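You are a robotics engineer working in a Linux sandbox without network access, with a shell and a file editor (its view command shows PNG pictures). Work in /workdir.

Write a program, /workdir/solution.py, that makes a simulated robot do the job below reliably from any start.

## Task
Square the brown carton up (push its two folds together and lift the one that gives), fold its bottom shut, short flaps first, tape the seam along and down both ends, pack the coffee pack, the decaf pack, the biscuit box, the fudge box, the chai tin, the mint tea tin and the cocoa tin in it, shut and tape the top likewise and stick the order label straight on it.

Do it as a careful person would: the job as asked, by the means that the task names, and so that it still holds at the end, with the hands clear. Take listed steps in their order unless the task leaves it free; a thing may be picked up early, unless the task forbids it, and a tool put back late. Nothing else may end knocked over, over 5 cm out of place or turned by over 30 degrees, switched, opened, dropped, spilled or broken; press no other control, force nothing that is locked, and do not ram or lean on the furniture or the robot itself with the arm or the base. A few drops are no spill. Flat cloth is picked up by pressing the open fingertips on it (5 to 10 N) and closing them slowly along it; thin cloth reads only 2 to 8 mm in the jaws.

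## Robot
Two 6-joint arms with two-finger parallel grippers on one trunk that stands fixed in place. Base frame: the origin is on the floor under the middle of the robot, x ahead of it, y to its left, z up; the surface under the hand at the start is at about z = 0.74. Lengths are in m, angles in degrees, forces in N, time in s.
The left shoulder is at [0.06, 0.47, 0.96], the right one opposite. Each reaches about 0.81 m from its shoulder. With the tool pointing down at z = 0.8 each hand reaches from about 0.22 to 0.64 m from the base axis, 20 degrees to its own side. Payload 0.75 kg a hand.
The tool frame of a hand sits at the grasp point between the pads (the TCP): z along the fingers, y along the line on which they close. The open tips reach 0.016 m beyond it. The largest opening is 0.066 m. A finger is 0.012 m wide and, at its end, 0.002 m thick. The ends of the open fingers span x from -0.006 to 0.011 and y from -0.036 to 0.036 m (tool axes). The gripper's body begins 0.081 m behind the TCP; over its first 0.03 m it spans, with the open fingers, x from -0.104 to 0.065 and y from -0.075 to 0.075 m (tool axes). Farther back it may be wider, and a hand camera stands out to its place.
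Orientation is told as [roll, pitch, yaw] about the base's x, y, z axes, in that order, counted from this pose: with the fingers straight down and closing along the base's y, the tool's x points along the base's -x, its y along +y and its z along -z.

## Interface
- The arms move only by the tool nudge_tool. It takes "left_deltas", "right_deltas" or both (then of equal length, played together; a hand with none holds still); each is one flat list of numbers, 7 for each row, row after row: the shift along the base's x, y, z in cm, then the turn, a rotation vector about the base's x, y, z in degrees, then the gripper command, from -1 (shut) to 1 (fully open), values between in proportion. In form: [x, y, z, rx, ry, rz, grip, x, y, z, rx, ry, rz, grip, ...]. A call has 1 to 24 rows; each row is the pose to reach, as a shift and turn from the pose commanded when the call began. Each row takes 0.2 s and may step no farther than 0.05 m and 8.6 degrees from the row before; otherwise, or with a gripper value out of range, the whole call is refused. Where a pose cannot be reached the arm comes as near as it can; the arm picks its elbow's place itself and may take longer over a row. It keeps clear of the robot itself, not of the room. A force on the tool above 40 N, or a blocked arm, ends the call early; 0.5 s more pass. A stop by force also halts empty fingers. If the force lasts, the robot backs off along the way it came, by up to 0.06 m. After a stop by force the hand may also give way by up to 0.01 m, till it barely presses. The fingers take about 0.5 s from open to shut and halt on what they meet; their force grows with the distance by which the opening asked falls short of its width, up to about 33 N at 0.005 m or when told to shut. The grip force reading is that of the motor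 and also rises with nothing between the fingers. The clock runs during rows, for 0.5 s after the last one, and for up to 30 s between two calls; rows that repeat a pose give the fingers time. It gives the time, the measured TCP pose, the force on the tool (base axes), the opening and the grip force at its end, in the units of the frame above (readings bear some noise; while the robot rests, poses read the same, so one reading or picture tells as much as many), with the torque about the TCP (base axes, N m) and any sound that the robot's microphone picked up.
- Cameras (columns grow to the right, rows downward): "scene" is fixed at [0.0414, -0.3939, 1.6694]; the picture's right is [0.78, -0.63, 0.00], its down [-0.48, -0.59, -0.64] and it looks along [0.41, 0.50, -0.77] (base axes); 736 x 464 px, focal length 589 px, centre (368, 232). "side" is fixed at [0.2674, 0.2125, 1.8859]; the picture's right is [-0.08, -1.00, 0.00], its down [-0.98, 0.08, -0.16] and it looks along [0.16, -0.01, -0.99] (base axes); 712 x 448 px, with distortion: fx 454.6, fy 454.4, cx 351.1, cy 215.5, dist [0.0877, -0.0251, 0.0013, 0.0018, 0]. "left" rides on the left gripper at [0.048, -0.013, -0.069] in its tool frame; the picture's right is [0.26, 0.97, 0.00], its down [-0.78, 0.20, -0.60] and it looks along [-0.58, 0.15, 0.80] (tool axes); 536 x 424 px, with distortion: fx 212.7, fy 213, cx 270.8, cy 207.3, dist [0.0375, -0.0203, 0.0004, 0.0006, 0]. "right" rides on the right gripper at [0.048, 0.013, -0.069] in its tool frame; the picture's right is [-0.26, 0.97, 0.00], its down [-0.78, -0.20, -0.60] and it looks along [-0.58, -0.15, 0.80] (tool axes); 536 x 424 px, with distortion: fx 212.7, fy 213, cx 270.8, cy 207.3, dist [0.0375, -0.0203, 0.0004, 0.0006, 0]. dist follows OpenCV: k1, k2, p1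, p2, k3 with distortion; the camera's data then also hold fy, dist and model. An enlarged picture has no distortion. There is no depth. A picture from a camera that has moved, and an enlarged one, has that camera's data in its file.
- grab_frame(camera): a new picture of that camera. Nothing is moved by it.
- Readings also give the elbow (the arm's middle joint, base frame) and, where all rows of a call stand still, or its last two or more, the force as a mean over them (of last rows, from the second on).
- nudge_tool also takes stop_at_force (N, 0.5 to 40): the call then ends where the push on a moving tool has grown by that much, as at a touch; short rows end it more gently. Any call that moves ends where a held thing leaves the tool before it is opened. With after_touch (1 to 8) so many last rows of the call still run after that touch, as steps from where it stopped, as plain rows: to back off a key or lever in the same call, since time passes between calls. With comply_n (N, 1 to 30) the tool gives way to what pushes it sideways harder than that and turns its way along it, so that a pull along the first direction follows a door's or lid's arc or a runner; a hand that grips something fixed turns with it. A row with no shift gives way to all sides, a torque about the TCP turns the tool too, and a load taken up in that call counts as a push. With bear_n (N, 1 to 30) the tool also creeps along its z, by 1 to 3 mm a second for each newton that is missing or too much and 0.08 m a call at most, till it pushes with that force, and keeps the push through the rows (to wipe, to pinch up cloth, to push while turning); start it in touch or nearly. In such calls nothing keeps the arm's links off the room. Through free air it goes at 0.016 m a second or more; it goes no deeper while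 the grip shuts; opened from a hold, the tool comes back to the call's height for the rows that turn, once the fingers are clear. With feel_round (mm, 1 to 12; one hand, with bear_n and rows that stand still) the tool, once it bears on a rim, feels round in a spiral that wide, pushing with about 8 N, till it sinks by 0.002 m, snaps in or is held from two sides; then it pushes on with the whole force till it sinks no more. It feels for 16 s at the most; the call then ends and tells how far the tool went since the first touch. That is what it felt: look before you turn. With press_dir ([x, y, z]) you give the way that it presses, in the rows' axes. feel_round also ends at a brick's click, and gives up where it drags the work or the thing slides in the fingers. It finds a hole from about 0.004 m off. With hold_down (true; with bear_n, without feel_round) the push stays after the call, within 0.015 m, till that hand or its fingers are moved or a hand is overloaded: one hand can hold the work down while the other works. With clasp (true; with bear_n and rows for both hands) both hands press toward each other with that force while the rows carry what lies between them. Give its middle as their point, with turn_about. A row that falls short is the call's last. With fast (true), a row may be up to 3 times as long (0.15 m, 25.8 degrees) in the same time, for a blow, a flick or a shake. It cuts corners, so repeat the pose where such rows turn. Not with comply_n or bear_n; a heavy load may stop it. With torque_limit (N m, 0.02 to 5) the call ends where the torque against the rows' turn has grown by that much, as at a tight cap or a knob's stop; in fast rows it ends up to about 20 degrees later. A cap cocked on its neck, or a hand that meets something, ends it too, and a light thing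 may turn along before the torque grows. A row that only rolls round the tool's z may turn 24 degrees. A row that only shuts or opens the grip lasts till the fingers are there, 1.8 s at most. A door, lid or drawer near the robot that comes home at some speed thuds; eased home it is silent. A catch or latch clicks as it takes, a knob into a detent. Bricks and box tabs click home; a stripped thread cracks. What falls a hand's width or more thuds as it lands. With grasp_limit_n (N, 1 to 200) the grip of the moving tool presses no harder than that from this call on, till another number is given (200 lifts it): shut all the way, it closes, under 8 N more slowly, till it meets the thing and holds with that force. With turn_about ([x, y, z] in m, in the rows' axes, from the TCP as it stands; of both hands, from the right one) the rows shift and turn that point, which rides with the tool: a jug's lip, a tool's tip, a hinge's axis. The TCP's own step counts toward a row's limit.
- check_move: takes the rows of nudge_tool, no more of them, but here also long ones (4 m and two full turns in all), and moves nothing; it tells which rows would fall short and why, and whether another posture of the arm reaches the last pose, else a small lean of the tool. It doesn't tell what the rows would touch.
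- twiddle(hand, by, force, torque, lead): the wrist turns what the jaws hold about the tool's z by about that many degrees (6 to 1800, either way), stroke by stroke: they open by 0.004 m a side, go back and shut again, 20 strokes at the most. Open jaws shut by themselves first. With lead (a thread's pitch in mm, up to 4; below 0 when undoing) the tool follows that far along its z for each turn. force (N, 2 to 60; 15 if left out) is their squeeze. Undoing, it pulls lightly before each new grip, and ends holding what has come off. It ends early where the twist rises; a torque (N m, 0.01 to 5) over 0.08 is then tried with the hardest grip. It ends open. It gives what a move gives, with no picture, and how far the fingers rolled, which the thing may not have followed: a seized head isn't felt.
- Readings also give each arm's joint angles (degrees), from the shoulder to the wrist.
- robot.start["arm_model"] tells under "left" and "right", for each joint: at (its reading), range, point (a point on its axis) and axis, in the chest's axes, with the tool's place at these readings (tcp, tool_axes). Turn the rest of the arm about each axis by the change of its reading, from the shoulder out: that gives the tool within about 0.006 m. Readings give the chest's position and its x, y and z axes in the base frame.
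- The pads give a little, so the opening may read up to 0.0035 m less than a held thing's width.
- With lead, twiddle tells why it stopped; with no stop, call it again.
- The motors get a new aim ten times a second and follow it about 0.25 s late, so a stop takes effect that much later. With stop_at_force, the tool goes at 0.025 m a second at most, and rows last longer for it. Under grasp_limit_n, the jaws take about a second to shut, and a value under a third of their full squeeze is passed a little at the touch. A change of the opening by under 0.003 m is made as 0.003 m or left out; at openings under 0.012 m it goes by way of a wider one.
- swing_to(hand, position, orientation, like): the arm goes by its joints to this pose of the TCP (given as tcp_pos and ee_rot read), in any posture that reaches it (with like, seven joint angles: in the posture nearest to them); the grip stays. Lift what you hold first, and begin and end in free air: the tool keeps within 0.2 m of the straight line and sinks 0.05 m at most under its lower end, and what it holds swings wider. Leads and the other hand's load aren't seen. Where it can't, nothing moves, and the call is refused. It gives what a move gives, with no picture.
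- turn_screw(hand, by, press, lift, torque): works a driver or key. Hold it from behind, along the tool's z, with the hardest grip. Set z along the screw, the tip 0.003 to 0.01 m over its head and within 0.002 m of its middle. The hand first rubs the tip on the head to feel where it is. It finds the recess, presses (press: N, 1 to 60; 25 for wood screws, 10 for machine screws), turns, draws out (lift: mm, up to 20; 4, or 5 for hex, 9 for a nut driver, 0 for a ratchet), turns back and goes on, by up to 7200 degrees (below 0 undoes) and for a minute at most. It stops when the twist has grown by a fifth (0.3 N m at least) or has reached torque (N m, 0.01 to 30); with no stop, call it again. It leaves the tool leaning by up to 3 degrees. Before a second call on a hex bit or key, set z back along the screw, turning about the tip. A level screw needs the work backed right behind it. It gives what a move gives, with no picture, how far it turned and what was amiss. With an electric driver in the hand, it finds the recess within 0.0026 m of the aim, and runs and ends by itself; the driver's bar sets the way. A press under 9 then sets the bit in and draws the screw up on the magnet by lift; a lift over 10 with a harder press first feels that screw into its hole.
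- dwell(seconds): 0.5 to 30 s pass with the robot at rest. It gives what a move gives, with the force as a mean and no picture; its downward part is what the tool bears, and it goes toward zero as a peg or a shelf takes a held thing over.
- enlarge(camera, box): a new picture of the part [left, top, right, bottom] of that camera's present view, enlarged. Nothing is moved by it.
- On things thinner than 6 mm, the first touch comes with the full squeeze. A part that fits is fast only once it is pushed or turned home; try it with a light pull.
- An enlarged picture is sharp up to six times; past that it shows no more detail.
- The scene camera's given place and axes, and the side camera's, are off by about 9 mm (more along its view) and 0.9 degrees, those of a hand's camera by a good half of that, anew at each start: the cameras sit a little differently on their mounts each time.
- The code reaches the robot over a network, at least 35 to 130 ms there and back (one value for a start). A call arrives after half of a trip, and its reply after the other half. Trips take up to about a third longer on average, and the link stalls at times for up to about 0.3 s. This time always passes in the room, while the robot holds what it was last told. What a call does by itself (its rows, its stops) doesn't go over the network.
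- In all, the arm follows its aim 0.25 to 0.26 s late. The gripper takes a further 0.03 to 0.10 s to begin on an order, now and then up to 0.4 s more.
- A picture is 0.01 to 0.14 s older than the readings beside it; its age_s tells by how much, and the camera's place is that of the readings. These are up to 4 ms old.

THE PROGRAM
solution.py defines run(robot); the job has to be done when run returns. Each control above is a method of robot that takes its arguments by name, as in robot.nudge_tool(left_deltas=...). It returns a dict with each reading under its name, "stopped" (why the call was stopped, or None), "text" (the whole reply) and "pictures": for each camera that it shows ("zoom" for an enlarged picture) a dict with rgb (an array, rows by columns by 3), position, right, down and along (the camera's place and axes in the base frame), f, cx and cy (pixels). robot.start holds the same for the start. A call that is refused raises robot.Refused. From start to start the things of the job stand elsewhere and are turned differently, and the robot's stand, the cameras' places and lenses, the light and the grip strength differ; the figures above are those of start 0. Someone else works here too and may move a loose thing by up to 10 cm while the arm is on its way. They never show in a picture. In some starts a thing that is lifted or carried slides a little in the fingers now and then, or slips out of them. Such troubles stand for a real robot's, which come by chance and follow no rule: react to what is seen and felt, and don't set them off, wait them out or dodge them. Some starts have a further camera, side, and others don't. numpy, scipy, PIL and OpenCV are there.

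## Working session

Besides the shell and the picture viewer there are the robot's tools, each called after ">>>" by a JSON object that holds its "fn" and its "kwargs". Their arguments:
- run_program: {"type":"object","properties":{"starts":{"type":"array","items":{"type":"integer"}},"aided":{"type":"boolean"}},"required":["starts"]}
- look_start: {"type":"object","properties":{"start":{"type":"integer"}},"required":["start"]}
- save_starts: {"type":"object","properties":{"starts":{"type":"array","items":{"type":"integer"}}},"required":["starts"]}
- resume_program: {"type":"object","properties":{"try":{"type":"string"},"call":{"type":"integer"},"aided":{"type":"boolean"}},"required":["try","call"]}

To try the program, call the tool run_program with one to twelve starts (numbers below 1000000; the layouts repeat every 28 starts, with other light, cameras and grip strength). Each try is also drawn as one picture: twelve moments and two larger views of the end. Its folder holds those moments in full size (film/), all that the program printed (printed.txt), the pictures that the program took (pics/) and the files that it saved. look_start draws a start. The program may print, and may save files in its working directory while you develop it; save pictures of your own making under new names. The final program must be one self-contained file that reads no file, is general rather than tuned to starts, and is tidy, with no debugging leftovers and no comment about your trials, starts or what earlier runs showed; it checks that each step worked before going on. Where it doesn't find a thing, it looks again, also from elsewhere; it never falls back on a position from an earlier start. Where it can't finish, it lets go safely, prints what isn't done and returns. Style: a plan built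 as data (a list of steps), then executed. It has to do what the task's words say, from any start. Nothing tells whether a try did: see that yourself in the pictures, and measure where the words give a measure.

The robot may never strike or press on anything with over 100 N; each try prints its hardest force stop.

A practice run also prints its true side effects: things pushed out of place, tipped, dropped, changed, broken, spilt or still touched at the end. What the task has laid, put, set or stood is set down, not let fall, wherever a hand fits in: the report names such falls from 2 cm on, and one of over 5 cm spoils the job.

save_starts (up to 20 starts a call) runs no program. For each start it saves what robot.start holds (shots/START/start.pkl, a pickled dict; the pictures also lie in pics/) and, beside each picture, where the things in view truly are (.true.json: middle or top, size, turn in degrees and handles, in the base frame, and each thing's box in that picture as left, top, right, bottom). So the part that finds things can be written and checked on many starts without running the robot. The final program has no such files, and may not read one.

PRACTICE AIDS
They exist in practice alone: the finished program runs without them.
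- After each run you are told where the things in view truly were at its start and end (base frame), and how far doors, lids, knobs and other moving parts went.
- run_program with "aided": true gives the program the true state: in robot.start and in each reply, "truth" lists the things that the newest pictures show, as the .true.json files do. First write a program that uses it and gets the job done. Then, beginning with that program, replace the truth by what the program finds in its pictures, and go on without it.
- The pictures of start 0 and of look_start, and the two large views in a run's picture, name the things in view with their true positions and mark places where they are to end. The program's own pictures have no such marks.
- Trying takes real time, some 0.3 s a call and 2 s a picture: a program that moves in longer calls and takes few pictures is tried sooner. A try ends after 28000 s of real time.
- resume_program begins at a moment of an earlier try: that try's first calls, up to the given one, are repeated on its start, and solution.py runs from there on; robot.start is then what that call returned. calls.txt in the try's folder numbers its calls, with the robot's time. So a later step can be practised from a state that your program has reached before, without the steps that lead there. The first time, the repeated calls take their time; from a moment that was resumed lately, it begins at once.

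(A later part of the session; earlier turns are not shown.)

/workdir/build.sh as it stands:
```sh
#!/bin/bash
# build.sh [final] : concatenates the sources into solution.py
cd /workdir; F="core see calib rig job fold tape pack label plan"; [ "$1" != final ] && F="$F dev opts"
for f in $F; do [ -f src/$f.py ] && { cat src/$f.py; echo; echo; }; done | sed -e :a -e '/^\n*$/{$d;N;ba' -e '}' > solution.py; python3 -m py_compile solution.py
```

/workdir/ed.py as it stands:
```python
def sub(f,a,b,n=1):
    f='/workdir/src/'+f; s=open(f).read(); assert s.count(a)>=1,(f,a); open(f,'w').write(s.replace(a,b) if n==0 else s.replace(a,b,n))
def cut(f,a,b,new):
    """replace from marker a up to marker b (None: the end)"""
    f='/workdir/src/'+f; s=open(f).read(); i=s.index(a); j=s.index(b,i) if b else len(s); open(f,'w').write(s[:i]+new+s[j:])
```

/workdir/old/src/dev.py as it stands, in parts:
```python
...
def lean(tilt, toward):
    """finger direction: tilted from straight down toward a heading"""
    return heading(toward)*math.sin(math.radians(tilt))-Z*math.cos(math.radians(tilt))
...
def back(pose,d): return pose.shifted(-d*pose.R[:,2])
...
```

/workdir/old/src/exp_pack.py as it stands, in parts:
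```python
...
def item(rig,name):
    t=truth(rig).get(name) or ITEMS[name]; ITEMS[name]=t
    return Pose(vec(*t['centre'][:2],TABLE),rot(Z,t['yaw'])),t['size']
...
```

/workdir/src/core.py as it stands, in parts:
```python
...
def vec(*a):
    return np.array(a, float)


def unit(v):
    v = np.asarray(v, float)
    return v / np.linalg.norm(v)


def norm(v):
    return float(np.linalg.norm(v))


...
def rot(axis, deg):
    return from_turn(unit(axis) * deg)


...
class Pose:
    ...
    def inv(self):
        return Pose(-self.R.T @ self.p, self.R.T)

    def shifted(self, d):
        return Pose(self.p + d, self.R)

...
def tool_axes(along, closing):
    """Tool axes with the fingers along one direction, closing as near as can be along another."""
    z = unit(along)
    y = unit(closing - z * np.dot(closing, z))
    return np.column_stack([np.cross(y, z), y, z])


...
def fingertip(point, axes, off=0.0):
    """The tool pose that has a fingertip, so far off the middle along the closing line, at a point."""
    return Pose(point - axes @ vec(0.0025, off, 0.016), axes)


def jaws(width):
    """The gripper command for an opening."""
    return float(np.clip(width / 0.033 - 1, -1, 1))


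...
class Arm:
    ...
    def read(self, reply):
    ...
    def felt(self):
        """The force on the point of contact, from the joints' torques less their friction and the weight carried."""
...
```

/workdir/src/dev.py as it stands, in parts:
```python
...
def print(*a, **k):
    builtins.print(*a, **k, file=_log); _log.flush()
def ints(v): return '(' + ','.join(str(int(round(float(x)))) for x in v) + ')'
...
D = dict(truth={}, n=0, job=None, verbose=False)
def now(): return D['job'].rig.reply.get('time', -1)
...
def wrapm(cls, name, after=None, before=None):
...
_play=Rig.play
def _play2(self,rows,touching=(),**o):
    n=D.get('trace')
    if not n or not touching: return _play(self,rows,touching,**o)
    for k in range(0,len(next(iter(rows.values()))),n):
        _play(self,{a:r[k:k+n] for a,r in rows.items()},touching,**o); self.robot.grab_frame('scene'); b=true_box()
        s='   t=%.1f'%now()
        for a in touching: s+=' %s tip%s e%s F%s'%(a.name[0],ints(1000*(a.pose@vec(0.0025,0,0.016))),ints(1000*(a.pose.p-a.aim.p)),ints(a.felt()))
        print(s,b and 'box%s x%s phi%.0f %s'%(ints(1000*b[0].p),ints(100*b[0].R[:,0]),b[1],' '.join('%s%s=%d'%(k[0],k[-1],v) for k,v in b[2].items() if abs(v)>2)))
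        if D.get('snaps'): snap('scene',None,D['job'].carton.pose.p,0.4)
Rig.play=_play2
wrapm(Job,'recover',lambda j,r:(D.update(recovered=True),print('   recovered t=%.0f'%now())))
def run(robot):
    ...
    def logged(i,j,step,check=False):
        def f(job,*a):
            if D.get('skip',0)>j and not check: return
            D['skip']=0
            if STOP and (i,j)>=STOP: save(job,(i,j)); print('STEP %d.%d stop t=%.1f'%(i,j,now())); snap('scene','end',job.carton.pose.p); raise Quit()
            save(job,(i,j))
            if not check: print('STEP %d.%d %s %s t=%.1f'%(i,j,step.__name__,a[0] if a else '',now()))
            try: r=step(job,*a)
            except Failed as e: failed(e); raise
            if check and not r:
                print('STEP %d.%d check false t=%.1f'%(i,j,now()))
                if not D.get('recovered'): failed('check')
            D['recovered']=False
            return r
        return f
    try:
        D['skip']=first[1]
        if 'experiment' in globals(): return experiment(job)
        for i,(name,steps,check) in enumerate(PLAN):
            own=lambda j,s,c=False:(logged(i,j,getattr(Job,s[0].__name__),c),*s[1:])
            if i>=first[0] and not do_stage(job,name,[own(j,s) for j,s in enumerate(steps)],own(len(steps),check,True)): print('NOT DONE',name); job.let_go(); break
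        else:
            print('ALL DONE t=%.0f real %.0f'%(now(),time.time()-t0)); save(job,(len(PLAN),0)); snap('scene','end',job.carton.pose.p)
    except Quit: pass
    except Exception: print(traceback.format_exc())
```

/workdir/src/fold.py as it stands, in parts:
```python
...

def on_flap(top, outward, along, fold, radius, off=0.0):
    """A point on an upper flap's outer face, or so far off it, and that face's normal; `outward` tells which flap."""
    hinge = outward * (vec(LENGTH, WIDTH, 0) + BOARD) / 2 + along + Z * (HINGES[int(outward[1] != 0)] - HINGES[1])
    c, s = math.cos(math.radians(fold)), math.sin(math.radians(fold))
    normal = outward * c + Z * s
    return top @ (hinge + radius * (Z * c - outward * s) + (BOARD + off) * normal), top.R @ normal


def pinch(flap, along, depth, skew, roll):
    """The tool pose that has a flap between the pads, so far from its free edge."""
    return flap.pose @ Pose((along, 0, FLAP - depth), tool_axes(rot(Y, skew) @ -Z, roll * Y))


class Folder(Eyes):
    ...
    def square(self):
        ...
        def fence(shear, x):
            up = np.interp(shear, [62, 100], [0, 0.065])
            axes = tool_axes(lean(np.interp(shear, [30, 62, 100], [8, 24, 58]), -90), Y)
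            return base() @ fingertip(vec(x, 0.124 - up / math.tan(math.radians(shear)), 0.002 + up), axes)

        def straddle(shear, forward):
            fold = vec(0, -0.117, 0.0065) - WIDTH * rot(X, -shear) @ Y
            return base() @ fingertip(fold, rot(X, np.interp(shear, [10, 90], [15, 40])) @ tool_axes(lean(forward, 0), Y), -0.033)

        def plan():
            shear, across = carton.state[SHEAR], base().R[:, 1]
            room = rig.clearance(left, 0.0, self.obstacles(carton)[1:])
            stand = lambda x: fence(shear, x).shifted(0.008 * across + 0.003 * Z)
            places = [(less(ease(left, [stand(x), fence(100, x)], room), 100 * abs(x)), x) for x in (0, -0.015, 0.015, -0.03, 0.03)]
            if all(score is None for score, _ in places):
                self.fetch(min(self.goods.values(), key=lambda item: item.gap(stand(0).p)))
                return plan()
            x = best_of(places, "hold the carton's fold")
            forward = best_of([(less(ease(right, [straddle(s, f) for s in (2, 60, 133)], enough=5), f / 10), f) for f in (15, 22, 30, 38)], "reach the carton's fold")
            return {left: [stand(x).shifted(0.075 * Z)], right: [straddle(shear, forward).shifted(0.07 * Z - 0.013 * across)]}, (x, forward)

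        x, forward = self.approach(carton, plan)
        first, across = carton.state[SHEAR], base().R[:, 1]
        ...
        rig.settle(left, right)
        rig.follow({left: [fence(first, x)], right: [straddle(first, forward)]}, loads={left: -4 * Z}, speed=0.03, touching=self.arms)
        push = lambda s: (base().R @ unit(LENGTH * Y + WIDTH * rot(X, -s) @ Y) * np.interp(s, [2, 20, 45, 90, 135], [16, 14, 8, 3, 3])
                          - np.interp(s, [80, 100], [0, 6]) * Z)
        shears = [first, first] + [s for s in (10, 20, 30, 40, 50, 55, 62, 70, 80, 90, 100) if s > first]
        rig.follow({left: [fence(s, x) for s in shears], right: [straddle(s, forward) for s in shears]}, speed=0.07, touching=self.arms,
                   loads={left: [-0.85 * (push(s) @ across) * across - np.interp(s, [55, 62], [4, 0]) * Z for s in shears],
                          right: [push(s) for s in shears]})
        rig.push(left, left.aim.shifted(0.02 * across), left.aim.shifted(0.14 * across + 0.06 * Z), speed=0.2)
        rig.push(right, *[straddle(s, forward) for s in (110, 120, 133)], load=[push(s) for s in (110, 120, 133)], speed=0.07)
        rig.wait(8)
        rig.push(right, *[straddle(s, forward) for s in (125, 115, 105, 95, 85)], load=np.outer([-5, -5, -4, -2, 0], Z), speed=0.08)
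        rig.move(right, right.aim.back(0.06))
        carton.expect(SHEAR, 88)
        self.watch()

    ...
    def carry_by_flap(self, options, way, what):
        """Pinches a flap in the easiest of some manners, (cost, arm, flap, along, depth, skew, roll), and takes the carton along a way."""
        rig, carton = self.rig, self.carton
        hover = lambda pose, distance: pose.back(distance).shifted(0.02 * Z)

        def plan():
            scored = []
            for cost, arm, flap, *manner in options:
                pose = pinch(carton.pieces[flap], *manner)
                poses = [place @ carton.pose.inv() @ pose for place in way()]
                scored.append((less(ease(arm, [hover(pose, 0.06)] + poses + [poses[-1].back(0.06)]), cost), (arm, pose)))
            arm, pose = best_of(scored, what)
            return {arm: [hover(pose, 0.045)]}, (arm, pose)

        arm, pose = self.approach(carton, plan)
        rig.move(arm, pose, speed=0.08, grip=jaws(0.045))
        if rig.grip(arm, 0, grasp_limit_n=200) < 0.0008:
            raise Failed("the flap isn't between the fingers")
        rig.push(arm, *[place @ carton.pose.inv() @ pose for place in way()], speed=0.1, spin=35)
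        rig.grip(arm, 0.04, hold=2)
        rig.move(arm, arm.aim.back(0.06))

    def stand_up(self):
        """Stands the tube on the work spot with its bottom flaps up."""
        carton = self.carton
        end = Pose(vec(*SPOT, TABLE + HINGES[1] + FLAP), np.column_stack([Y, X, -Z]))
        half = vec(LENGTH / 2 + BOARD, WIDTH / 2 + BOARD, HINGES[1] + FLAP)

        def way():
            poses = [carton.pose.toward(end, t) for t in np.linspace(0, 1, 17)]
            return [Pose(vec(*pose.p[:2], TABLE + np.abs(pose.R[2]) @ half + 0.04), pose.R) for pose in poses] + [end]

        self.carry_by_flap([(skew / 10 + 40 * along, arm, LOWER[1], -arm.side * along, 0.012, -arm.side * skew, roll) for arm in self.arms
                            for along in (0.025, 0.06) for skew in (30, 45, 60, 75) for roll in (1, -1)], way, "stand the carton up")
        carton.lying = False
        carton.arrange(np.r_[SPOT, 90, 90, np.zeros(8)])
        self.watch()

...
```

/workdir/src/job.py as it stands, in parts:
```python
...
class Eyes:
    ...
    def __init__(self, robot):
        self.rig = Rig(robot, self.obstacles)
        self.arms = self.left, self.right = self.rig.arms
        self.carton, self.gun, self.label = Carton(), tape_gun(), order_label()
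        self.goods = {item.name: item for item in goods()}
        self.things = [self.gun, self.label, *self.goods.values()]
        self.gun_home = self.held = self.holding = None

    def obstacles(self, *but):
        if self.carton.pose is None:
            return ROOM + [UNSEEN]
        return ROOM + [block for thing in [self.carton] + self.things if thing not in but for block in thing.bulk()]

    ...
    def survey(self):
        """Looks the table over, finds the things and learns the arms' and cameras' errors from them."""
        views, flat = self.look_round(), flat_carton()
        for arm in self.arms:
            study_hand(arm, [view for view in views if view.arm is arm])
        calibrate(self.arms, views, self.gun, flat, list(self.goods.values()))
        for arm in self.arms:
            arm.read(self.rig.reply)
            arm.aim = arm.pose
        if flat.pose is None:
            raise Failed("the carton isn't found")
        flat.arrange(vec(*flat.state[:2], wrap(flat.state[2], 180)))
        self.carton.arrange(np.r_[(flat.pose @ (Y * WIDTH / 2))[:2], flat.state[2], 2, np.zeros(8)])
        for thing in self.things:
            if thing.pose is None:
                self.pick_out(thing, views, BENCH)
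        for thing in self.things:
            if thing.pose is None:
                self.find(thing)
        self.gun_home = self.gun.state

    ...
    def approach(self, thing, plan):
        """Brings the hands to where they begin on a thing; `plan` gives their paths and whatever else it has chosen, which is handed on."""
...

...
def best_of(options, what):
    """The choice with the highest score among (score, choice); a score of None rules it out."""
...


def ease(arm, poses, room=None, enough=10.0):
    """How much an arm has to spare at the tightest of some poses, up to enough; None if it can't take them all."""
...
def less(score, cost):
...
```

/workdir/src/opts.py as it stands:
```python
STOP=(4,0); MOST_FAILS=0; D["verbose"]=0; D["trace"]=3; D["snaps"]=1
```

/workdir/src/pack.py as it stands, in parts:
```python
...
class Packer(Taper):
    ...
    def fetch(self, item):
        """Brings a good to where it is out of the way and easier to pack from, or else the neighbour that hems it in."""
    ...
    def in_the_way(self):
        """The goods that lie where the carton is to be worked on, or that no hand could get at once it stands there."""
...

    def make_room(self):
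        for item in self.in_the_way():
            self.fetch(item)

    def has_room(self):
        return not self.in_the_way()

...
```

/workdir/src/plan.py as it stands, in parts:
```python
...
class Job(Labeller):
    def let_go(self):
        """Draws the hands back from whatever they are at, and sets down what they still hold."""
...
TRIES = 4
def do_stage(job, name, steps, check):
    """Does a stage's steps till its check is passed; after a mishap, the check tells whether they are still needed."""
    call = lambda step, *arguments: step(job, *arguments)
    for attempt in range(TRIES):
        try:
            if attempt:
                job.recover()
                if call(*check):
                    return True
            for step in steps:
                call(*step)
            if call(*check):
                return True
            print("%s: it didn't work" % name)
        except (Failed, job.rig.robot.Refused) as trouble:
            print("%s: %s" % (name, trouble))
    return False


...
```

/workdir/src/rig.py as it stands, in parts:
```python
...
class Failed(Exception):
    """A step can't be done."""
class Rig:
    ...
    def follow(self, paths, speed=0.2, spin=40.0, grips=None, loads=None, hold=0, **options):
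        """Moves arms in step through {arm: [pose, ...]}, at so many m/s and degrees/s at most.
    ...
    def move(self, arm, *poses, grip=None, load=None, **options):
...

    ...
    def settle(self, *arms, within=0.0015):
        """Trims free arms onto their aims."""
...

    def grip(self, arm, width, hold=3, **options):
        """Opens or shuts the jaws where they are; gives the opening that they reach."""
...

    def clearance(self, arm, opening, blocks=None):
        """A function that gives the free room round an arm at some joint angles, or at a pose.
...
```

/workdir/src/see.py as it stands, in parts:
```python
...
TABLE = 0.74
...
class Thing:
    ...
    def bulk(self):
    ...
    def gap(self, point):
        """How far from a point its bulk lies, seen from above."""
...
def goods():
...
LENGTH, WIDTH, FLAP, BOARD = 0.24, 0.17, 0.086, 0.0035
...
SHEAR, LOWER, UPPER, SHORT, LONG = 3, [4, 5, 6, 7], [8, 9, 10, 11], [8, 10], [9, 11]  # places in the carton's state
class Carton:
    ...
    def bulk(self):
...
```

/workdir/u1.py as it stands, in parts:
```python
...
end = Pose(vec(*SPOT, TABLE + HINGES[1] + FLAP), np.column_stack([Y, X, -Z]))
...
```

```bash
cd /workdir; cat src/see.py
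```

```text
# ---------------------------------------------------------------- pictures

TABLE = 0.74


class View:
    """A picture with the camera that took it."""

    def __init__(self, data, arm=None):
        self.rgb = np.ascontiguousarray(data["rgb"])
        R = np.column_stack([data["right"], data["down"], data["along"]])
        self.pose = self.told = Pose(data["position"], Rotation.from_matrix(R).as_matrix())
        self.K = np.array([[data["f"], 0, data["cx"]], [0, data.get("fy", data["f"]), data["cy"]], [0, 0, 1.0]])
        self.dist = np.array(data.get("dist", np.zeros(5)), float)
        self.size = np.array(self.rgb.shape[1::-1])
        self.clear = np.ones(self.rgb.shape[:2], bool)
        self.arm, self.masks = arm, {}
        if arm:
            self.joints = arm.joints
            self.in_hand = arm.told.inv() @ self.told
            self.tool = arm.chain(arm.joints)[2].inv() @ arm.told
            self.place()

    def place(self):
        """Puts a hand camera where the arm's calibration says it was."""
        arm = self.arm
        self.pose = arm.chain(self.joints + arm.offsets)[2] @ self.tool @ arm.lens @ self.in_hand

    def grey(self):
        """Samples of the table's colour."""
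        grid = np.array([[x, y, TABLE] for x in np.arange(0.3, 0.62, 0.01) for y in np.arange(-0.6, 0.6, 0.01)])
        rgb = self.at(self.rgb, self.project(grid[self.sees(grid)])).astype(float)
        return rgb[(rgb.min(1) > 0.75 * rgb.max(1)) & (rgb.max(1) > 45)]

    def balance(self, grey):
        """Scales the colours so that the table is 1 in each."""
        self.light = cv2.GaussianBlur((self.rgb / grey).astype(np.float32), (0, 0), 0.7)
        self.hsv = cv2.cvtColor(self.light, cv2.COLOR_RGB2HSV)

    def at(self, picture, pixels):
        px = np.clip(pixels.astype(int), 0, self.size - 1)
        return picture[px[:, 1], px[:, 0]]

    def sees(self, points, margin=2):
        c, px = self.pose.inv() @ points, self.project(points)
        ahead = c[:, 2] > 0.55 * np.hypot(c[:, 0], c[:, 1]) + 0.01
        return ahead & np.all((px > margin) & (px < self.size - margin), 1) & self.at(self.clear, px)

    def project(self, points):
        c = self.pose.inv() @ np.atleast_2d(points)
        depth = np.maximum(c[:, 2], 1e-3)
        x, y = c[:, 0] / depth, c[:, 1] / depth
        k1, k2, p1, p2, k3 = self.dist
        r2 = np.minimum(x * x + y * y, 3.0)
        g = 1 + r2 * (k1 + r2 * (k2 + r2 * k3))
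        u = x * g + 2 * p1 * x * y + p2 * (r2 + 2 * x * x)
        v = y * g + 2 * p2 * x * y + p1 * (r2 + 2 * y * y)
        return np.column_stack([u * self.K[0, 0] + self.K[0, 2], v * self.K[1, 1] + self.K[1, 2]])

    def sights(self, pixels):
        """The directions of pixels, in the camera's axes."""
        if not len(pixels):
            return np.zeros((0, 3))
        n = cv2.undistortPoints(np.asarray(pixels, float).reshape(-1, 1, 2), self.K, self.dist).reshape(-1, 2)
        return units(np.column_stack([n, np.ones(len(n))]))

    def on_level(self, pixels, z):
        d = self.sights(pixels) @ self.pose.R.T
        return self.pose.p + d * ((z - self.pose.p[2]) / np.minimum(d[:, 2], -1e-3))[:, None]


def units(v):
    return v / np.linalg.norm(v, axis=-1, keepdims=True)


class Colour:
    """A hue with the saturation and brightness (the table's is 1) that go with it."""

    def __init__(self, hue, spread, saturation, brightness=(0.15, 9.0), tint=None):
        self.hue, self.spread, self.saturation, self.brightness = hue, spread, saturation, brightness
        rgb = cv2.cvtColor(np.float32([[[hue, 1, 1]]]), cv2.COLOR_HSV2RGB)[0, 0]
        self.tint = np.float32(unit(rgb - rgb.mean()) if tint is None else tint)

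    def mask(self, view):
        if self not in view.masks:
            h, s, v = cv2.split(view.hsv)
            view.masks[self] = ((np.abs(wrap(h - self.hue)) <= self.spread) & (s >= self.saturation[0]) & (s <= self.saturation[1])
                                & (v >= self.brightness[0]) & (v <= self.brightness[1]))
        return view.masks[self]


CARD = Colour(32, 11, (0.24, 0.66))
VIVID = Colour(0, 180, (0.35, 1))
ROLL = Colour(31, 11, (0.33, 1))
RED = Colour(3, 11, (0.5, 1))
BLACK = Colour(0, 180, (0, 0.4), (0, 0.55), tint=-np.ones(3) / 6)
DARK = Colour(0, 180, (0, 0.4), (0, 0.4))
WHITE = Colour(0, 180, (0, 0.25), (1.15, 9), tint=np.ones(3) / 6)

# ---------------------------------------------------------------- shapes


def block(size, at=(0, 0, 0), rounded=0.0):
    """The corners of a block that stands on the point given."""
    signs = np.array([[a, b, c] for a in (-1, 1) for b in (-1, 1) for c in (-1, 1)])
    cuts = 0.586 * rounded * (1 - np.eye(3)) if rounded else np.zeros((1, 3))
    return np.vstack([signs * (np.array(size) / 2 - cut) for cut in cuts]) + at + Z * size[2] / 2


def drum(radius, height, at):
    return np.array([heading(a) * radius + Z * z for a in range(0, 360, 15) for z in (0, height)]) + at


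def edges_of(points):
    """The edges of a convex body: for each, its two ends and the normals of its two faces."""
    hull = ConvexHull(points)
    normal = hull.equations[:, :3]
    return np.array([[*points[np.delete(corners, k)], normal[i], normal[j]]
                     for i, corners in enumerate(hull.simplices) for k, j in enumerate(hull.neighbors[i])
                     if i < j and normal[i] @ normal[j] < 0.999])


def border(a, b, face, outward):
    """The free edge of a thin sheet."""
    return [a, b, face, unit(0.05 * outward - face)]


class Thing:
    """A rigid thing of coloured parts, [(colour, edges), ...].

    It is searched for by blocks, [(colour, size, foot), ...], and kept clear of by its bulk, (size, foot);
    in a hand, by balls that cover it.
    """

    def __init__(self, name, parts, blocks, period=180, bulk=None):
        self.name, self.parts, self.blocks, self.period = name, parts, blocks, period
        self.size, self.foot = map(np.array, bulk or blocks[0][1:])
        self.state = self.pose = None
        self.pieces, self.on_table = [self], True
        self.weight, self.centre, self.contact = 0.8, Z * self.size[2] / 2, np.zeros(3)
        self.balls = np.array([[*self.centre + x * (self.size[0] - self.size[1]) * X, 0.03] for x in (-0.5, 0, 0.5)])

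    def arrange(self, state):
        """Stands it on the table at (x, y, yaw)."""
        self.state = np.array(state, float)
        self.pose = Pose(vec(*state[:2], TABLE), rot(Z, state[2]))

    def bulk(self):
        return [(self.pose @ Pose(self.foot + Z * self.size[2] / 2), self.size)] if self.pose and self.on_table else []

    def gap(self, point):
        """How far from a point its bulk lies, seen from above."""
        return norm(np.maximum(np.abs(self.pose.inv() @ vec(*point[:2], TABLE) - self.foot) - self.size / 2, 0)[:2])

    def shadow(self, view):
        return np.zeros(view.clear.shape, bool)


def place_of(pose):
    return vec(*pose.p[:2], math.degrees(math.atan2(pose.R[1, 0], pose.R[0, 0])))


def packet(name, size, colour, rounded=0.0):
    return Thing(name, [(colour, edges_of(block(size, rounded=rounded)))], [(colour, size, (0, 0, 0))])


def tin(name, colour):
    shape = np.vstack([block((0.0454, 0.0454, 0.001)), block((0.0474, 0.0474, 0.0001), (0, 0, 0.0357))])
    return Thing(name, [(colour, edges_of(shape))], [(colour, (0.048, 0.048, 0.036), (0, 0, 0))], 90)


def goods():
    return [packet("coffee pack", (0.095, 0.048, 0.034), BLACK, 0.006),
            packet("decaf pack", (0.095, 0.048, 0.034), Colour(223, 14, (0.42, 1)), 0.0065),
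            packet("biscuit box", (0.1, 0.045, 0.03), Colour(43, 7, (0.62, 1))),
            packet("fudge box", (0.075, 0.045, 0.028), Colour(338, 12, (0.28, 0.8))),
            tin("chai tin", Colour(3, 11, (0.36, 1))),
            tin("mint tea tin", Colour(115, 30, (0.22, 1))),
            tin("cocoa tin", Colour(22, 7, (0.55, 1)))]


def flat_carton():
    """The flat carton about its middle: the flaps' edges lie along y, the folds along x."""
    edges = [border(vec(0.137 * s, -0.202, 0.0138), vec(0.137 * s, 0.032, 0.0138), Z, s * X) for s in (-1, 1)]
    for y, low, high in ((-0.204, 0.006, 0.0138), (0.203, 0.0005, 0.008)):
        edges += [[vec(-0.045, y, z), vec(0.045, y, z), face, Y * np.sign(y)] for z, face in ((low, -Z), (high, Z))]
        edges += [[vec(0.055 * s, y - 0.001 * np.sign(y), z), vec(0.128 * s, y - 0.001 * np.sign(y), z), face, Y * np.sign(y)]
                  for s in (-1, 1) for z, face in ((low, -Z), (high, Z))]
    return Thing("flat carton", [(CARD, np.array(edges))], [(CARD, (0.272, 0.407, 0.004), (0, 0, 0.006))])


def tape_gun():
    """The gun lying on its side, about the middle of its outline: x runs from the handle to the roller."""
    handle, roll = (RED, (0.1305, 0.022, 0.03), (-0.08825, -0.017, 0.014)), (0.036, 0.0085, 0.005)
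    parts = [(RED, block(*handle[1:], 0.006)), (ROLL, drum(0.054, 0.048, roll)), (RED, drum(0.0357, 0.001, roll + 0.0474 * Z))]
    gun = Thing("tape gun", [(colour, edges_of(shape)) for colour, shape in parts],
                [handle, (RED, (0.06, 0.06, 0.002), (*roll[:2], 0.052))], 360, ((0.307, 0.125, 0.058), (0, 0, 0)))
    gun.weight, gun.centre, gun.contact = 5.5, vec(0.025, -0.005, 0.029), vec(0.1415, -0.0505, 0.029)
    gun.balls = np.array([[x, -0.017, 0.029, 0.02] for x in (-0.14, -0.11, -0.08)]
                         + [[0.036, 0.0085, 0.029, 0.06], [0.095, -0.025, 0.029, 0.035], [0.138, -0.044, 0.029, 0.032]])
    return gun


def order_label(height=0.075):
    """The label, so high over the table, with the bulk of its feeder: x runs from its free end inward."""
    size, foot = (0.114, 0.076, 0.0002), (0, 0, height)
    label = Thing("order label", [(WHITE, edges_of(block(size, foot)))], [(WHITE, size, foot)], 180, ((0.15, 0.11, height), (0.018, 0, 0)))
    label.weight, label.balls = 0.0, np.array([[0, 0, height - drop, 0.045] for drop in (0.015, 0.05)])
    return label


LENGTH, WIDTH, FLAP, BOARD = 0.24, 0.17, 0.086, 0.0035
SPANS, HINGES = vec(WIDTH, LENGTH, WIDTH, LENGTH), vec(0.047, 0.051, 0.047, 0.051)  # of the walls toward +x, +y, -x and -y
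PANELS = np.column_stack([np.r_[SPANS + 2 * BOARD, SPANS - 0.006, SPANS - 0.006], np.full(12, BOARD), np.r_[2 * HINGES, np.full(8, FLAP)]])
SEAM = np.array([[x, 0, BOARD / 2] for x in np.linspace(-0.11, 0.11, 23)])
SHEAR, LOWER, UPPER, SHORT, LONG = 3, [4, 5, 6, 7], [8, 9, 10, 11], [8, 10], [9, 11]  # places in the carton's state


class Carton:
    """Four walls and eight flaps; its x runs along the long walls, its z along the tube.

    Its state holds x, y, yaw, the angle between the walls and how far each flap is folded in. Lying, it is
    placed by the wall that it lies on, else by its middle. A flap has the same number as a piece and in the state.
    """

    name = "carton"

    def __init__(self):
        self.pieces = [Thing("panel", [(CARD, edges_of(block(size)))], [(CARD, size, (0, 0, 0))]) for size in PANELS]
        self.state = self.pose = None
        self.lying = self.on_table = True

    def arrange(self, state):
        self.state = np.array(state, float)
        facing, across = heading(90 - state[SHEAR]), heading(180 - state[SHEAR])
        outward = np.tile([facing, Y, -facing, -Y], (3, 1))
        middles = np.tile([X * LENGTH, across * WIDTH, -X * LENGTH, -across * WIDTH], (3, 1)) / 2 + outward * BOARD / 2
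        folds = np.radians(np.r_[np.zeros(4), state[4:]])[:, None]
        up = np.repeat([Z, -Z, Z], 4, 0) * np.cos(folds) - outward * np.sin(folds)
        along = np.cross(Z, outward)
        R = rot(Z, state[2]) @ (np.column_stack([Y, Z, X]) if self.lying else np.eye(3))
        axes = R @ np.stack([along, np.cross(up, along), up], 2)
        feet = (middles + np.r_[-HINGES, -HINGES, HINGES][:, None] * Z) @ R.T
        corners = feet[:, None] + (np.array([[-0.5, 0, 0], [0.5, 0, 0], [0.5, 0, 1], [-0.5, 0, 1]]) * PANELS[:, None]) @ axes.transpose(0, 2, 1)
        lowest = (corners[..., 2].min(1) - np.abs(axes[:, 2, 1]) * BOARD / 2).min()
        self.pose = Pose(vec(*(state[:2] - self.lying * (R @ middles[3])[:2]), TABLE - lowest), R)
        self.corners = corners + self.pose.p
        for piece, foot, own in zip(self.pieces, feet, axes):
            piece.pose = Pose(self.pose.p + foot, own)

    def expect(self, places, values):
        state = self.state.copy()
        state[places] = values
        self.arrange(state)

    @property
    def top(self):
        """The frame in the middle between the upper long flaps' hinges."""
        return self.pose @ Pose(Z * HINGES[1])

    def bulk(self):
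        return [block for piece in self.pieces for block in piece.bulk()] if self.on_table else []

    def shadow(self, view, shrink=1):
        """Where a picture, made so many times smaller, should show it."""
        mask = np.zeros(view.size[::-1] // shrink, np.uint8)
        for corners in view.project(self.corners.reshape(-1, 3)).reshape(-1, 4, 2):
            cv2.fillConvexPoly(mask, np.int32(16 * np.clip(corners / shrink - 0.5, -1500, 1500)), 1, shift=4)
        return mask > 0


# ---------------------------------------------------------------- fitting


def solve(misses, x, sigma, soft, rounds=4, likely=None):
    """Makes the misses small, paying little heed to those well over `soft`; x keeps within about sigma of what is likely."""
    likely, x = x if likely is None else likely, np.array(x, float)
    for _ in range(rounds):
        r = misses(x)
        J = np.column_stack([(misses(x + 1e-3 * step) - r) / 1e-3 for step in np.diag(sigma)])
        weight = 0.25 / (soft ** 2 + r ** 2)
        step = np.linalg.solve(J.T @ (J * weight[:, None]) + np.eye(len(x)), -J.T @ (weight * r) - (x - likely) / sigma)
        x += step * sigma
        if np.abs(step).max() < 0.003:
            break
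    return x, misses(x)


def trace(view, thing, reach, covered=None):
    """Finds a thing's outline within so many pixels of where it should be, but where other pieces cover the background.

    Gives rows of (sight, edge's start, edge's end), and for how many it looked.
    """
    found, sought = [np.zeros((0, 3, 3))], 0
    eye = thing.pose.inv() @ view.pose.p
    for colour, edges in thing.parts:
        a, b, one, other = edges.transpose(1, 0, 2)
        rim = np.sum(one * (eye - a), 1) * np.sum(other * (eye - a), 1) < 0
        a, b, out = a[rim], b[rim], (one + other)[rim]
        across = units(np.cross(a - eye, b - eye))
        flip = (np.sum(across * out, 1) < 0)[:, None]
        a, b, across = np.where(flip, b, a), np.where(flip, a, b), np.where(flip, -across, across)
        length = view.K[0, 0] * np.linalg.norm(units(a - eye) - units(b - eye), axis=1)
        count = np.where(length < 3, 0, np.ceil(np.sqrt(length / 2))).astype(int)
        if not count.sum():
            continue
        which = np.repeat(np.arange(len(a)), count)
        points = a[which] + (b - a)[which] * np.concatenate([(np.arange(n) + 1) / (n + 1) for n in count])[:, None]
        px = view.project(thing.pose @ points)
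        normal = units(view.project(thing.pose @ (points + 1e-4 * across[which])) - px + 1e-9)
        open_to_view = view.sees(thing.pose @ points, 5) & view.at(view.clear, px + 3 * normal)
        if covered is not None:
            open_to_view &= ~(view.at(covered, px + 2.5 * normal) | view.at(covered, px + 6 * normal))
        steps = np.arange(-reach - 3, reach + 3.1, 0.5)
        line = np.float32(px[:, None] + steps[:, None] * normal[:, None] - 0.5)
        tint = cv2.remap(view.light, line[..., 0], line[..., 1], cv2.INTER_LINEAR) @ colour.tint
        fall = np.minimum(tint[:, 3:-9], tint[:, 1:-11] + 0.05) - np.maximum(tint[:, 9:-3], tint[:, 12:])
        best, rows = 6 + np.argmax(fall * (1 - 0.2 * np.abs(steps[6:-6]) / reach), 1), np.arange(len(px))
        near = tint[rows[:, None], best[:, None] + np.arange(-4, 5)]
        slope = np.maximum(-np.diff(near, axis=1), 0) ** 2 + 1e-12
        px = px + normal * (steps[best] + slope @ np.arange(-1.75, 1.8, 0.5) / slope.sum(1))[:, None]
        own = colour.mask(view)
        open_to_view &= view.at(view.clear, px + 3 * normal)
        if colour is not BLACK:
            open_to_view &= ~view.at(DARK.mask(view), px + 3 * normal)
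        ok = open_to_view & (fall[rows, best - 6] > 0.045) & (view.at(own, px - 1.5 * normal) | view.at(own, px - 2.5 * normal))
        found.append(np.stack([view.sights(px[ok]), a[which][ok], b[which][ok]], 1))
        sought += open_to_view.sum()
    return np.concatenate(found), sought


def off_edge(view, thing, traced):
    """By how many pixels traced points lie outside the thing's edges."""
    eye = thing.pose.inv() @ view.pose
    across = units(np.cross(traced[:, 1] - eye.p, traced[:, 2] - eye.p))
    return view.K[0, 0] * np.sum(across * (traced[:, 0] @ eye.R.T), 1)


def paint(views, colour, heights, cells):
    """For places on the table: 1 where the views agree on a body of this colour between two heights, -1 where on none."""
    votes, weights = 0.0, 0.1
    for view in views:
        mask = cv2.morphologyEx(colour.mask(view).astype(np.uint8), cv2.MORPH_CLOSE, np.ones((5, 5))) > 0
        levels = [np.column_stack([cells, np.full(len(cells), TABLE + z)]) for z in heights]
        seen = np.array([view.sees(points) for points in levels])
        filled = np.all(~seen | [view.at(mask, view.project(points)) for points in levels], 0)
        steep = np.maximum(units(view.pose.p - levels[0])[:, 2], 0) ** 2
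        weight = steep * np.where(filled, seen.mean(0), 1.0)
        votes, weights = votes + weight * (2.0 * filled - 1), weights + weight
    return votes / weights


def search(views, thing, area, avoid=(), cell=0.004):
    """The likeliest place (x, y, yaw) of a thing within an area (two corners), and how well it fits, from 0 to 1."""
    reach = max(norm(np.abs(foot[:2]) + np.array(size[:2]) / 2) for _, size, foot in thing.blocks) + 0.015
    half = math.ceil(reach / cell)
    xs, ys = (np.arange(low - half * cell, high + half * cell, cell) for low, high in zip(*area))
    cells = np.stack(np.meshgrid(xs, ys, indexing="ij"), -1)
    maps = [np.float32(paint(views, colour, (foot[2] + 0.25 * size[2], foot[2] + size[2]), cells.reshape(-1, 2))).reshape(cells.shape[:2])
            for colour, size, foot in thing.blocks]
    free = np.ones(cells.shape[:2], bool)
    for at, radius in avoid:
        free &= np.linalg.norm(cells - at[:2], axis=-1) > radius
    local = np.stack(np.meshgrid(*[np.arange(-half, half + 1) * cell] * 2, indexing="ij"), -1)
    best = (None, -1.0)
    for yaw in np.arange(-thing.period / 2, thing.period / 2, min(15.0, 0.6 / reach)):
        fit = 0.0
        for (_, size, foot), painted in zip(thing.blocks, maps):
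            beyond = (np.abs(local @ rot(Z, yaw)[:2, :2] - foot[:2]) - np.array(size[:2]) / 2).max(-1)
            core, ring = (beyond < 0) & (beyond > -0.03), (beyond > 0.002) & (beyond < 0.012)
            fit = fit + cv2.filter2D(painted, -1, np.float32(core / core.sum() - ring / ring.sum()), borderType=cv2.BORDER_CONSTANT)
        fit = np.where(free, fit / 2 / len(maps), -1)[half:-half, half:-half]
        i, j = np.unravel_index(np.argmax(fit), fit.shape)
        if fit[i, j] > best[1]:
            best = (vec(*cells[i + half, j + half], yaw), float(fit[i, j]))
    return best


def refine(views, thing, sigma=(0.05, 0.05, 10)):
    """Fits a thing's state, where sigma lets it vary, to its outline; gives the share of the outline in view that fits."""
    sigma, state = np.array(sigma, float), thing.state.copy()
    free = sigma > 0
    likely = state[free]
    for reach, soft in ((9, 3.0), (5, 1.2), (3, 0.6)):
        shadows = [thing.shadow(view) for view in views]
        traces = [(view, piece, *trace(view, piece, reach, covered)) for view, covered in zip(views, shadows) for piece in thing.pieces]
        if sum(len(t[2]) for t in traces) < 8:
            return 0.0

        def misses(x):
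            state[free] = x
            thing.arrange(state)
            return np.concatenate([off_edge(*t[:3]) for t in traces if len(t[2])])
        left = solve(misses, state[free], sigma[free], soft, likely=likely)[1]
    return float(np.sum(np.abs(left) < 2) / (sum(t[3] for t in traces) + 3))


def climb(score, state, sigma):
    """Steps a state, by ever smaller shares of sigma, to where the score is greatest."""
    best = score(state)
    for size in (1, 0.5, 0.25, 0.12):
        before = -np.inf
        while best > before:
            before = best
            for step in size * np.diag(sigma)[sigma > 0]:
                best, state = max([(best, state)] + [(score(trial), trial) for trial in (state + step, state - step)], key=lambda t: t[0])
    return state


def match(views, carton, sigma):
    """Lays the carton over the card that the views show, from afar; gives the share of it in view that shows as card."""
    likely, maps = carton.state, []
    for view in views:
        card = CARD.mask(view)
        shown = np.float32(np.where(card, 1, -1) * (view.clear & (card | ~(BLACK.mask(view) | VIVID.mask(view)))))
        area = (4 * norm(view.pose.p - carton.pose.p) / view.K[0, 0]) ** 2
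        maps.append(area * cv2.resize(shown, tuple(view.size // 4), interpolation=cv2.INTER_AREA))
    under = lambda: np.concatenate([shown[carton.shadow(view, 4)] for view, shown in zip(views, maps)])

    def score(state):
        carton.arrange(state)
        return under().sum() - 2e-4 * np.sum(np.abs(state - likely) / np.maximum(sigma, 1e-9))
    state = climb(score, likely, sigma * (np.arange(12) < 3))
    for flap in LONG + SHORT if sigma[UPPER].any() else []:
        state = max((np.where(np.arange(12) == flap, fold, state) for fold in (state[flap], 0, 30, 60, 90)), key=score)
    carton.arrange(climb(score, state, sigma))
    return float(np.maximum(under(), 0).sum() / (np.abs(under()).sum() + 1e-4))


def taped_share(views, top, line):
    """The share of some points in the top's frame that show tape: it is more strongly coloured than the card on both sides."""
    rows, shown = [top @ (np.array(line) + side * Y) for side in (0, 0.045, -0.045)], []
    for view in views:
        middle, *sides = (view.at(view.hsv[..., 1], view.project(row)) for row in rows)
        shown.append(view.sees(rows[0]) & (middle > np.max(sides, 0) + 0.08))
    return float(np.mean(np.any(shown, 0)))
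```

```bash
cd /workdir; cp -r src old/src_0945; cat > /tmp/e.py <<'E'
from ed import *
cut('fold','        def straddle(shear, forward):','        rig.push(left, left.aim.shifted(0.02 * across)','''        def straddle(shear, forward, up=0.0):
            fold = vec(0, -0.117, 0.004 + up) - WIDTH * rot(X, -shear) @ Y
            return base() @ fingertip(fold, rot(X, np.interp(shear, [10, 90], [15, 40])) @ tool_axes(lean(forward, 0), Y), -0.033)

        def plan():
            shear, across = carton.state[SHEAR] if carton.state[SHEAR] > 6 else FLAT, base().R[:, 1]
            room = rig.clearance(left, 0.0, self.obstacles(carton)[1:])
            stand = lambda x: fence(shear, x).shifted(0.008 * across + 0.003 * Z)
            places = [(less(ease(left, [stand(x), fence(100, x)], room), 100 * abs(x)), x) for x in (0, -0.015, 0.015, -0.03, 0.03)]
            if all(score is None for score, _ in places):
                self.fetch(min(self.goods.values(), key=lambda item: item.gap(stand(0).p)))
                return plan()
            x = best_of(places, "hold the carton's fold")
            forward = best_of([(less(ease(right, [straddle(s, f) for s in (FLAT, 60, 133)], enough=5), abs(f - 15) / 10), f)
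                               for f in (0, 8, 15, 22, 30, 38)], "reach the carton's fold")
            return {left: [stand(x).shifted(0.075 * Z)], right: [straddle(shear, forward).shifted(0.07 * Z - 0.013 * across)]}, (shear, x, forward)

        def squeeze(*shears):
            """Takes the fingers along with the folds; gives how far they are apart in the end."""
            rig.follow({left: [fence(s, x) for s in shears], right: [straddle(s, forward, up) for s in shears]}, speed=0.07, touching=self.arms,
                       loads={left: [-0.85 * (push(s) @ across) * across - np.interp(s, [55, 62], [4, 0]) * Z for s in shears],
                              right: [push(s) for s in shears]})
            return norm(left.pose @ vec(0.0025, 0, 0.016) - right.pose @ vec(0.0025, -0.033, 0.016))

        first, x, forward = self.approach(carton, plan)
        across, up = base().R[:, 1], (0, 0.002, -0.002, 0.003)[self.attempt]
        beside = straddle(first, forward).shifted(-0.013 * across)
        push = lambda s: (base().R @ unit(LENGTH * Y + WIDTH * rot(X, -s) @ Y) * np.interp(s, [2, 20, 45, 90, 135], [16, 14, 8, 3, 3])
                          - np.interp(s, [80, 100], [0, 6]) * Z)
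        rig.grip(left, 0, grasp_limit_n=200)
        rig.follow({left: [fence(first, x).shifted(0.008 * across + 0.003 * Z)], right: [beside]}, speed=0.1)
        rig.settle(left, right)
        if first == FLAT:
            rig.push(right, beside.shifted(-0.013 * Z), load=-3 * Z, speed=0.03)
            up += (right.pose @ vec(0.0025, -0.033, 0.016))[2] - TABLE
            rig.move(right, beside.shifted(up * Z), speed=0.03)
            rig.settle(right, within=0.001)
        rig.follow({left: [fence(first, x)], right: [straddle(first, forward, up)]}, loads={left: -4 * Z}, speed=0.03, touching=self.arms)
        apart = squeeze(first, first)
        if first == FLAT and not 0.005 < apart - squeeze(10, 20, 30) < 0.026:
            squeeze(20, 10, first)
            rig.follow({left: [fence(first, x).shifted(0.008 * across)], right: [beside]}, touching=self.arms)
            raise Failed("the fold doesn't give")
        squeeze(*[s for s in (10, 20, 30, 40, 50, 55, 62, 70, 80, 90, 100) if s > (30 if first == FLAT else first)])
''')
sub('fold','''

def on_flap(''','''
FLAT = 2  # the angle between the flat carton's walls


def on_flap(''')
sub('job','flat.state[2], 2, np.zeros(8)]','flat.state[2], FLAT, np.zeros(8)]')
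sub('fold','''
FLAT = 2  # the angle between the flat carton's walls

''','''
''')
sub('see','''SHEAR, LOWER,''','''FLAT = 2  # the angle between the walls of the flat carton
SHEAR, LOWER,''')
sub('job','self.gun_home = self.held = self.holding = None','self.gun_home = self.held = self.holding = None\n        self.attempt = 0')
sub('plan','''    for attempt in range(TRIES):
        try:
            if attempt:''','''    for job.attempt in range(TRIES):
        try:
            if job.attempt:''')
cut('fold','        def plan():\n            scored = []','        arm, pose = self.approach(carton, plan)\n        rig.move(arm, pose, speed=0.08, grip=jaws(0.045))','''        def plan():
            scored, around = [], self.obstacles(carton)
            for cost, arm, flap, *manner in options:
                pose = pinch(carton.pieces[flap], *manner)
                poses = [place @ carton.pose.inv() @ pose for place in way()]
                score = ease(arm, [hover(pose, 0.06)] + poses + [poses[-1].back(0.06)], enough=5)
                beside = [block for piece in carton.pieces[4:] if piece is not carton.pieces[flap] for block in piece.bulk()]
                if score and ease(arm, [pose], rig.clearance(arm, 0.045, beside)) and ease(arm, poses, rig.clearance(arm, 0.045, around)):
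                    scored.append((score - cost, (arm, pose)))
            arm, pose = best_of(scored, what)
            return {arm: [hover(pose, 0.045)]}, (arm, pose)

''')
sub('fold','''[(skew / 10 + 40 * along, arm, LOWER[1], -arm.side * along, 0.012, -arm.side * skew, roll) for arm in self.arms
                            for along in (0.025, 0.06) for skew in (30, 45, 60, 75) for roll in (1, -1)]''','''[(abs(skew - 30) / 10 + 80 * along, arm, LOWER[1], -arm.side * along, 0.012, -arm.side * skew, roll) for arm in self.arms
                            for along in (0, 0.025, 0.06) for skew in (20, 30, 45, 60) for roll in (1, -1)]''')
sub('pack','''        for item in self.in_the_way():
            self.fetch(item)
''','''        for item in self.in_the_way():
            for _ in range(3):
                if item in self.in_the_way():
                    self.fetch(item)
''')
E
PYTHONPATH=. python3 /tmp/e.py; sed -n 1,20p src/fold.py; cat >> src/dev.py <<'E'
E
python3 - <<'E'
import re
s=open('/workdir/src/dev.py').read()
s=s.replace("    if not n or not touching: return _play(self,rows,touching,**o)","    if not n or not touching or not D.get('trace_on',lambda:True)(): return _play(self,rows,touching,**o)")
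s=s.replace("print('NOT DONE',name); job.let_go(); break","print('NOT DONE',name); job.let_go(); break")
s=s.replace("wrapm(Job,'recover'","""def _push_line(self,r,*a,**k):
    if D.get('tips') and D['step']==D['tips']: print('     t=%.1f'%now(),*['%s%s F%s'%(a.name[0],ints(1000*(a.pose@vec(0.0025,-0.033*(a.opening>0.03),0.016))),ints(a.felt())) for a in self.arms],'%.1f'%(1000*norm(self.left.pose@vec(0.0025,0,0.016)-self.right.pose@vec(0.0025,-0.033,0.016))))
wrapm(Rig,'follow',_push_line)
wrapm(Job,'recover'""")
s=s.replace("            D['skip']=0\n","            D['skip']=0; D['step']=(i,j)\n")
open('/workdir/src/dev.py','w').write(s)
E
echo 'STOP=(5,0); MOST_FAILS=1; D["verbose"]=0; D["tips"]=(2,0)' > src/opts.py; ./build.sh; grep -n "def cut" -A8 ed.py
```

```text
# ---------------------------------------------------------------- the job: the carton


def on_flap(top, outward, along, fold, radius, off=0.0):
    """A point on an upper flap's outer face, or so far off it, and that face's normal; `outward` tells which flap."""
    hinge = outward * (vec(LENGTH, WIDTH, 0) + BOARD) / 2 + along + Z * (HINGES[int(outward[1] != 0)] - HINGES[1])
    c, s = math.cos(math.radians(fold)), math.sin(math.radians(fold))
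    normal = outward * c + Z * s
    return top @ (hinge + radius * (Z * c - outward * s) + (BOARD + off) * normal), top.R @ normal


def pinch(flap, along, depth, skew, roll):
    """The tool pose that has a flap between the pads, so far from its free edge."""
    return flap.pose @ Pose((along, 0, FLAP - depth), tool_axes(rot(Y, skew) @ -Z, roll * Y))


class Folder(Eyes):
    """Squares, moves, folds and turns the carton."""

    def square(self):
3:def cut(f,a,b,new):
4-    """replace from marker a up to marker b (None: the end)"""
5-    f='/workdir/src/'+f; s=open(f).read(); i=s.index(a); j=s.index(b,i) if b else len(s); open(f,'w').write(s[:i]+new+s[j:])Traceback (most recent call last):
  File "/tmp/e.py", line 2, in <module>
    cut('fold','        def straddle(shear, forward):','        rig.push(left, left.aim.shifted(0.02 * across)','''        def straddle(shear, forward, up=0.0):
    ~~~^^^^^^^^^^^^^^^^^^^^^^^^^^^^^^^^^^^^^^^^^^^^^^^^^^^^^^^^^^^^^^^^^^^^^^^^^^^^^^^^^^^^^^^^^^^^^^^^^^^^^^^^^^^^^^^^^^^^^^^^^^^^^^^^^^^^^^^^^^^^^^^^^^^^^^^^^
                fold = vec(0, -0.117, 0.004 + up) - WIDTH * rot(X, -shear) @ Y
                ^^^^^^^^^^^^^^^^^^^^^^^^^^^^^^^^^^^^^^^^^^^^^^^^^^^^^^^^^^^^^^
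    ...<41 lines>...
            squeeze(*[s for s in (10, 20, 30, 40, 50, 55, 62, 70, 80, 90, 100) if s > (30 if first == FLAT else first)])
            ^^^^^^^^^^^^^^^^^^^^^^^^^^^^^^^^^^^^^^^^^^^^^^^^^^^^^^^^^^^^^^^^^^^^^^^^^^^^^^^^^^^^^^^^^^^^^^^^^^^^^^^^^^^^
    ''')
    ^^^^
  File "/workdir/ed.py", line 5, in cut
    f='/workdir/src/'+f; s=open(f).read(); i=s.index(a); j=s.index(b,i) if b else len(s); open(f,'w').write(s[:i]+new+s[j:])
                           ~~~~^^^
FileNotFoundError: [Errno 2] No such file or directory: '/workdir/src/fold'
```

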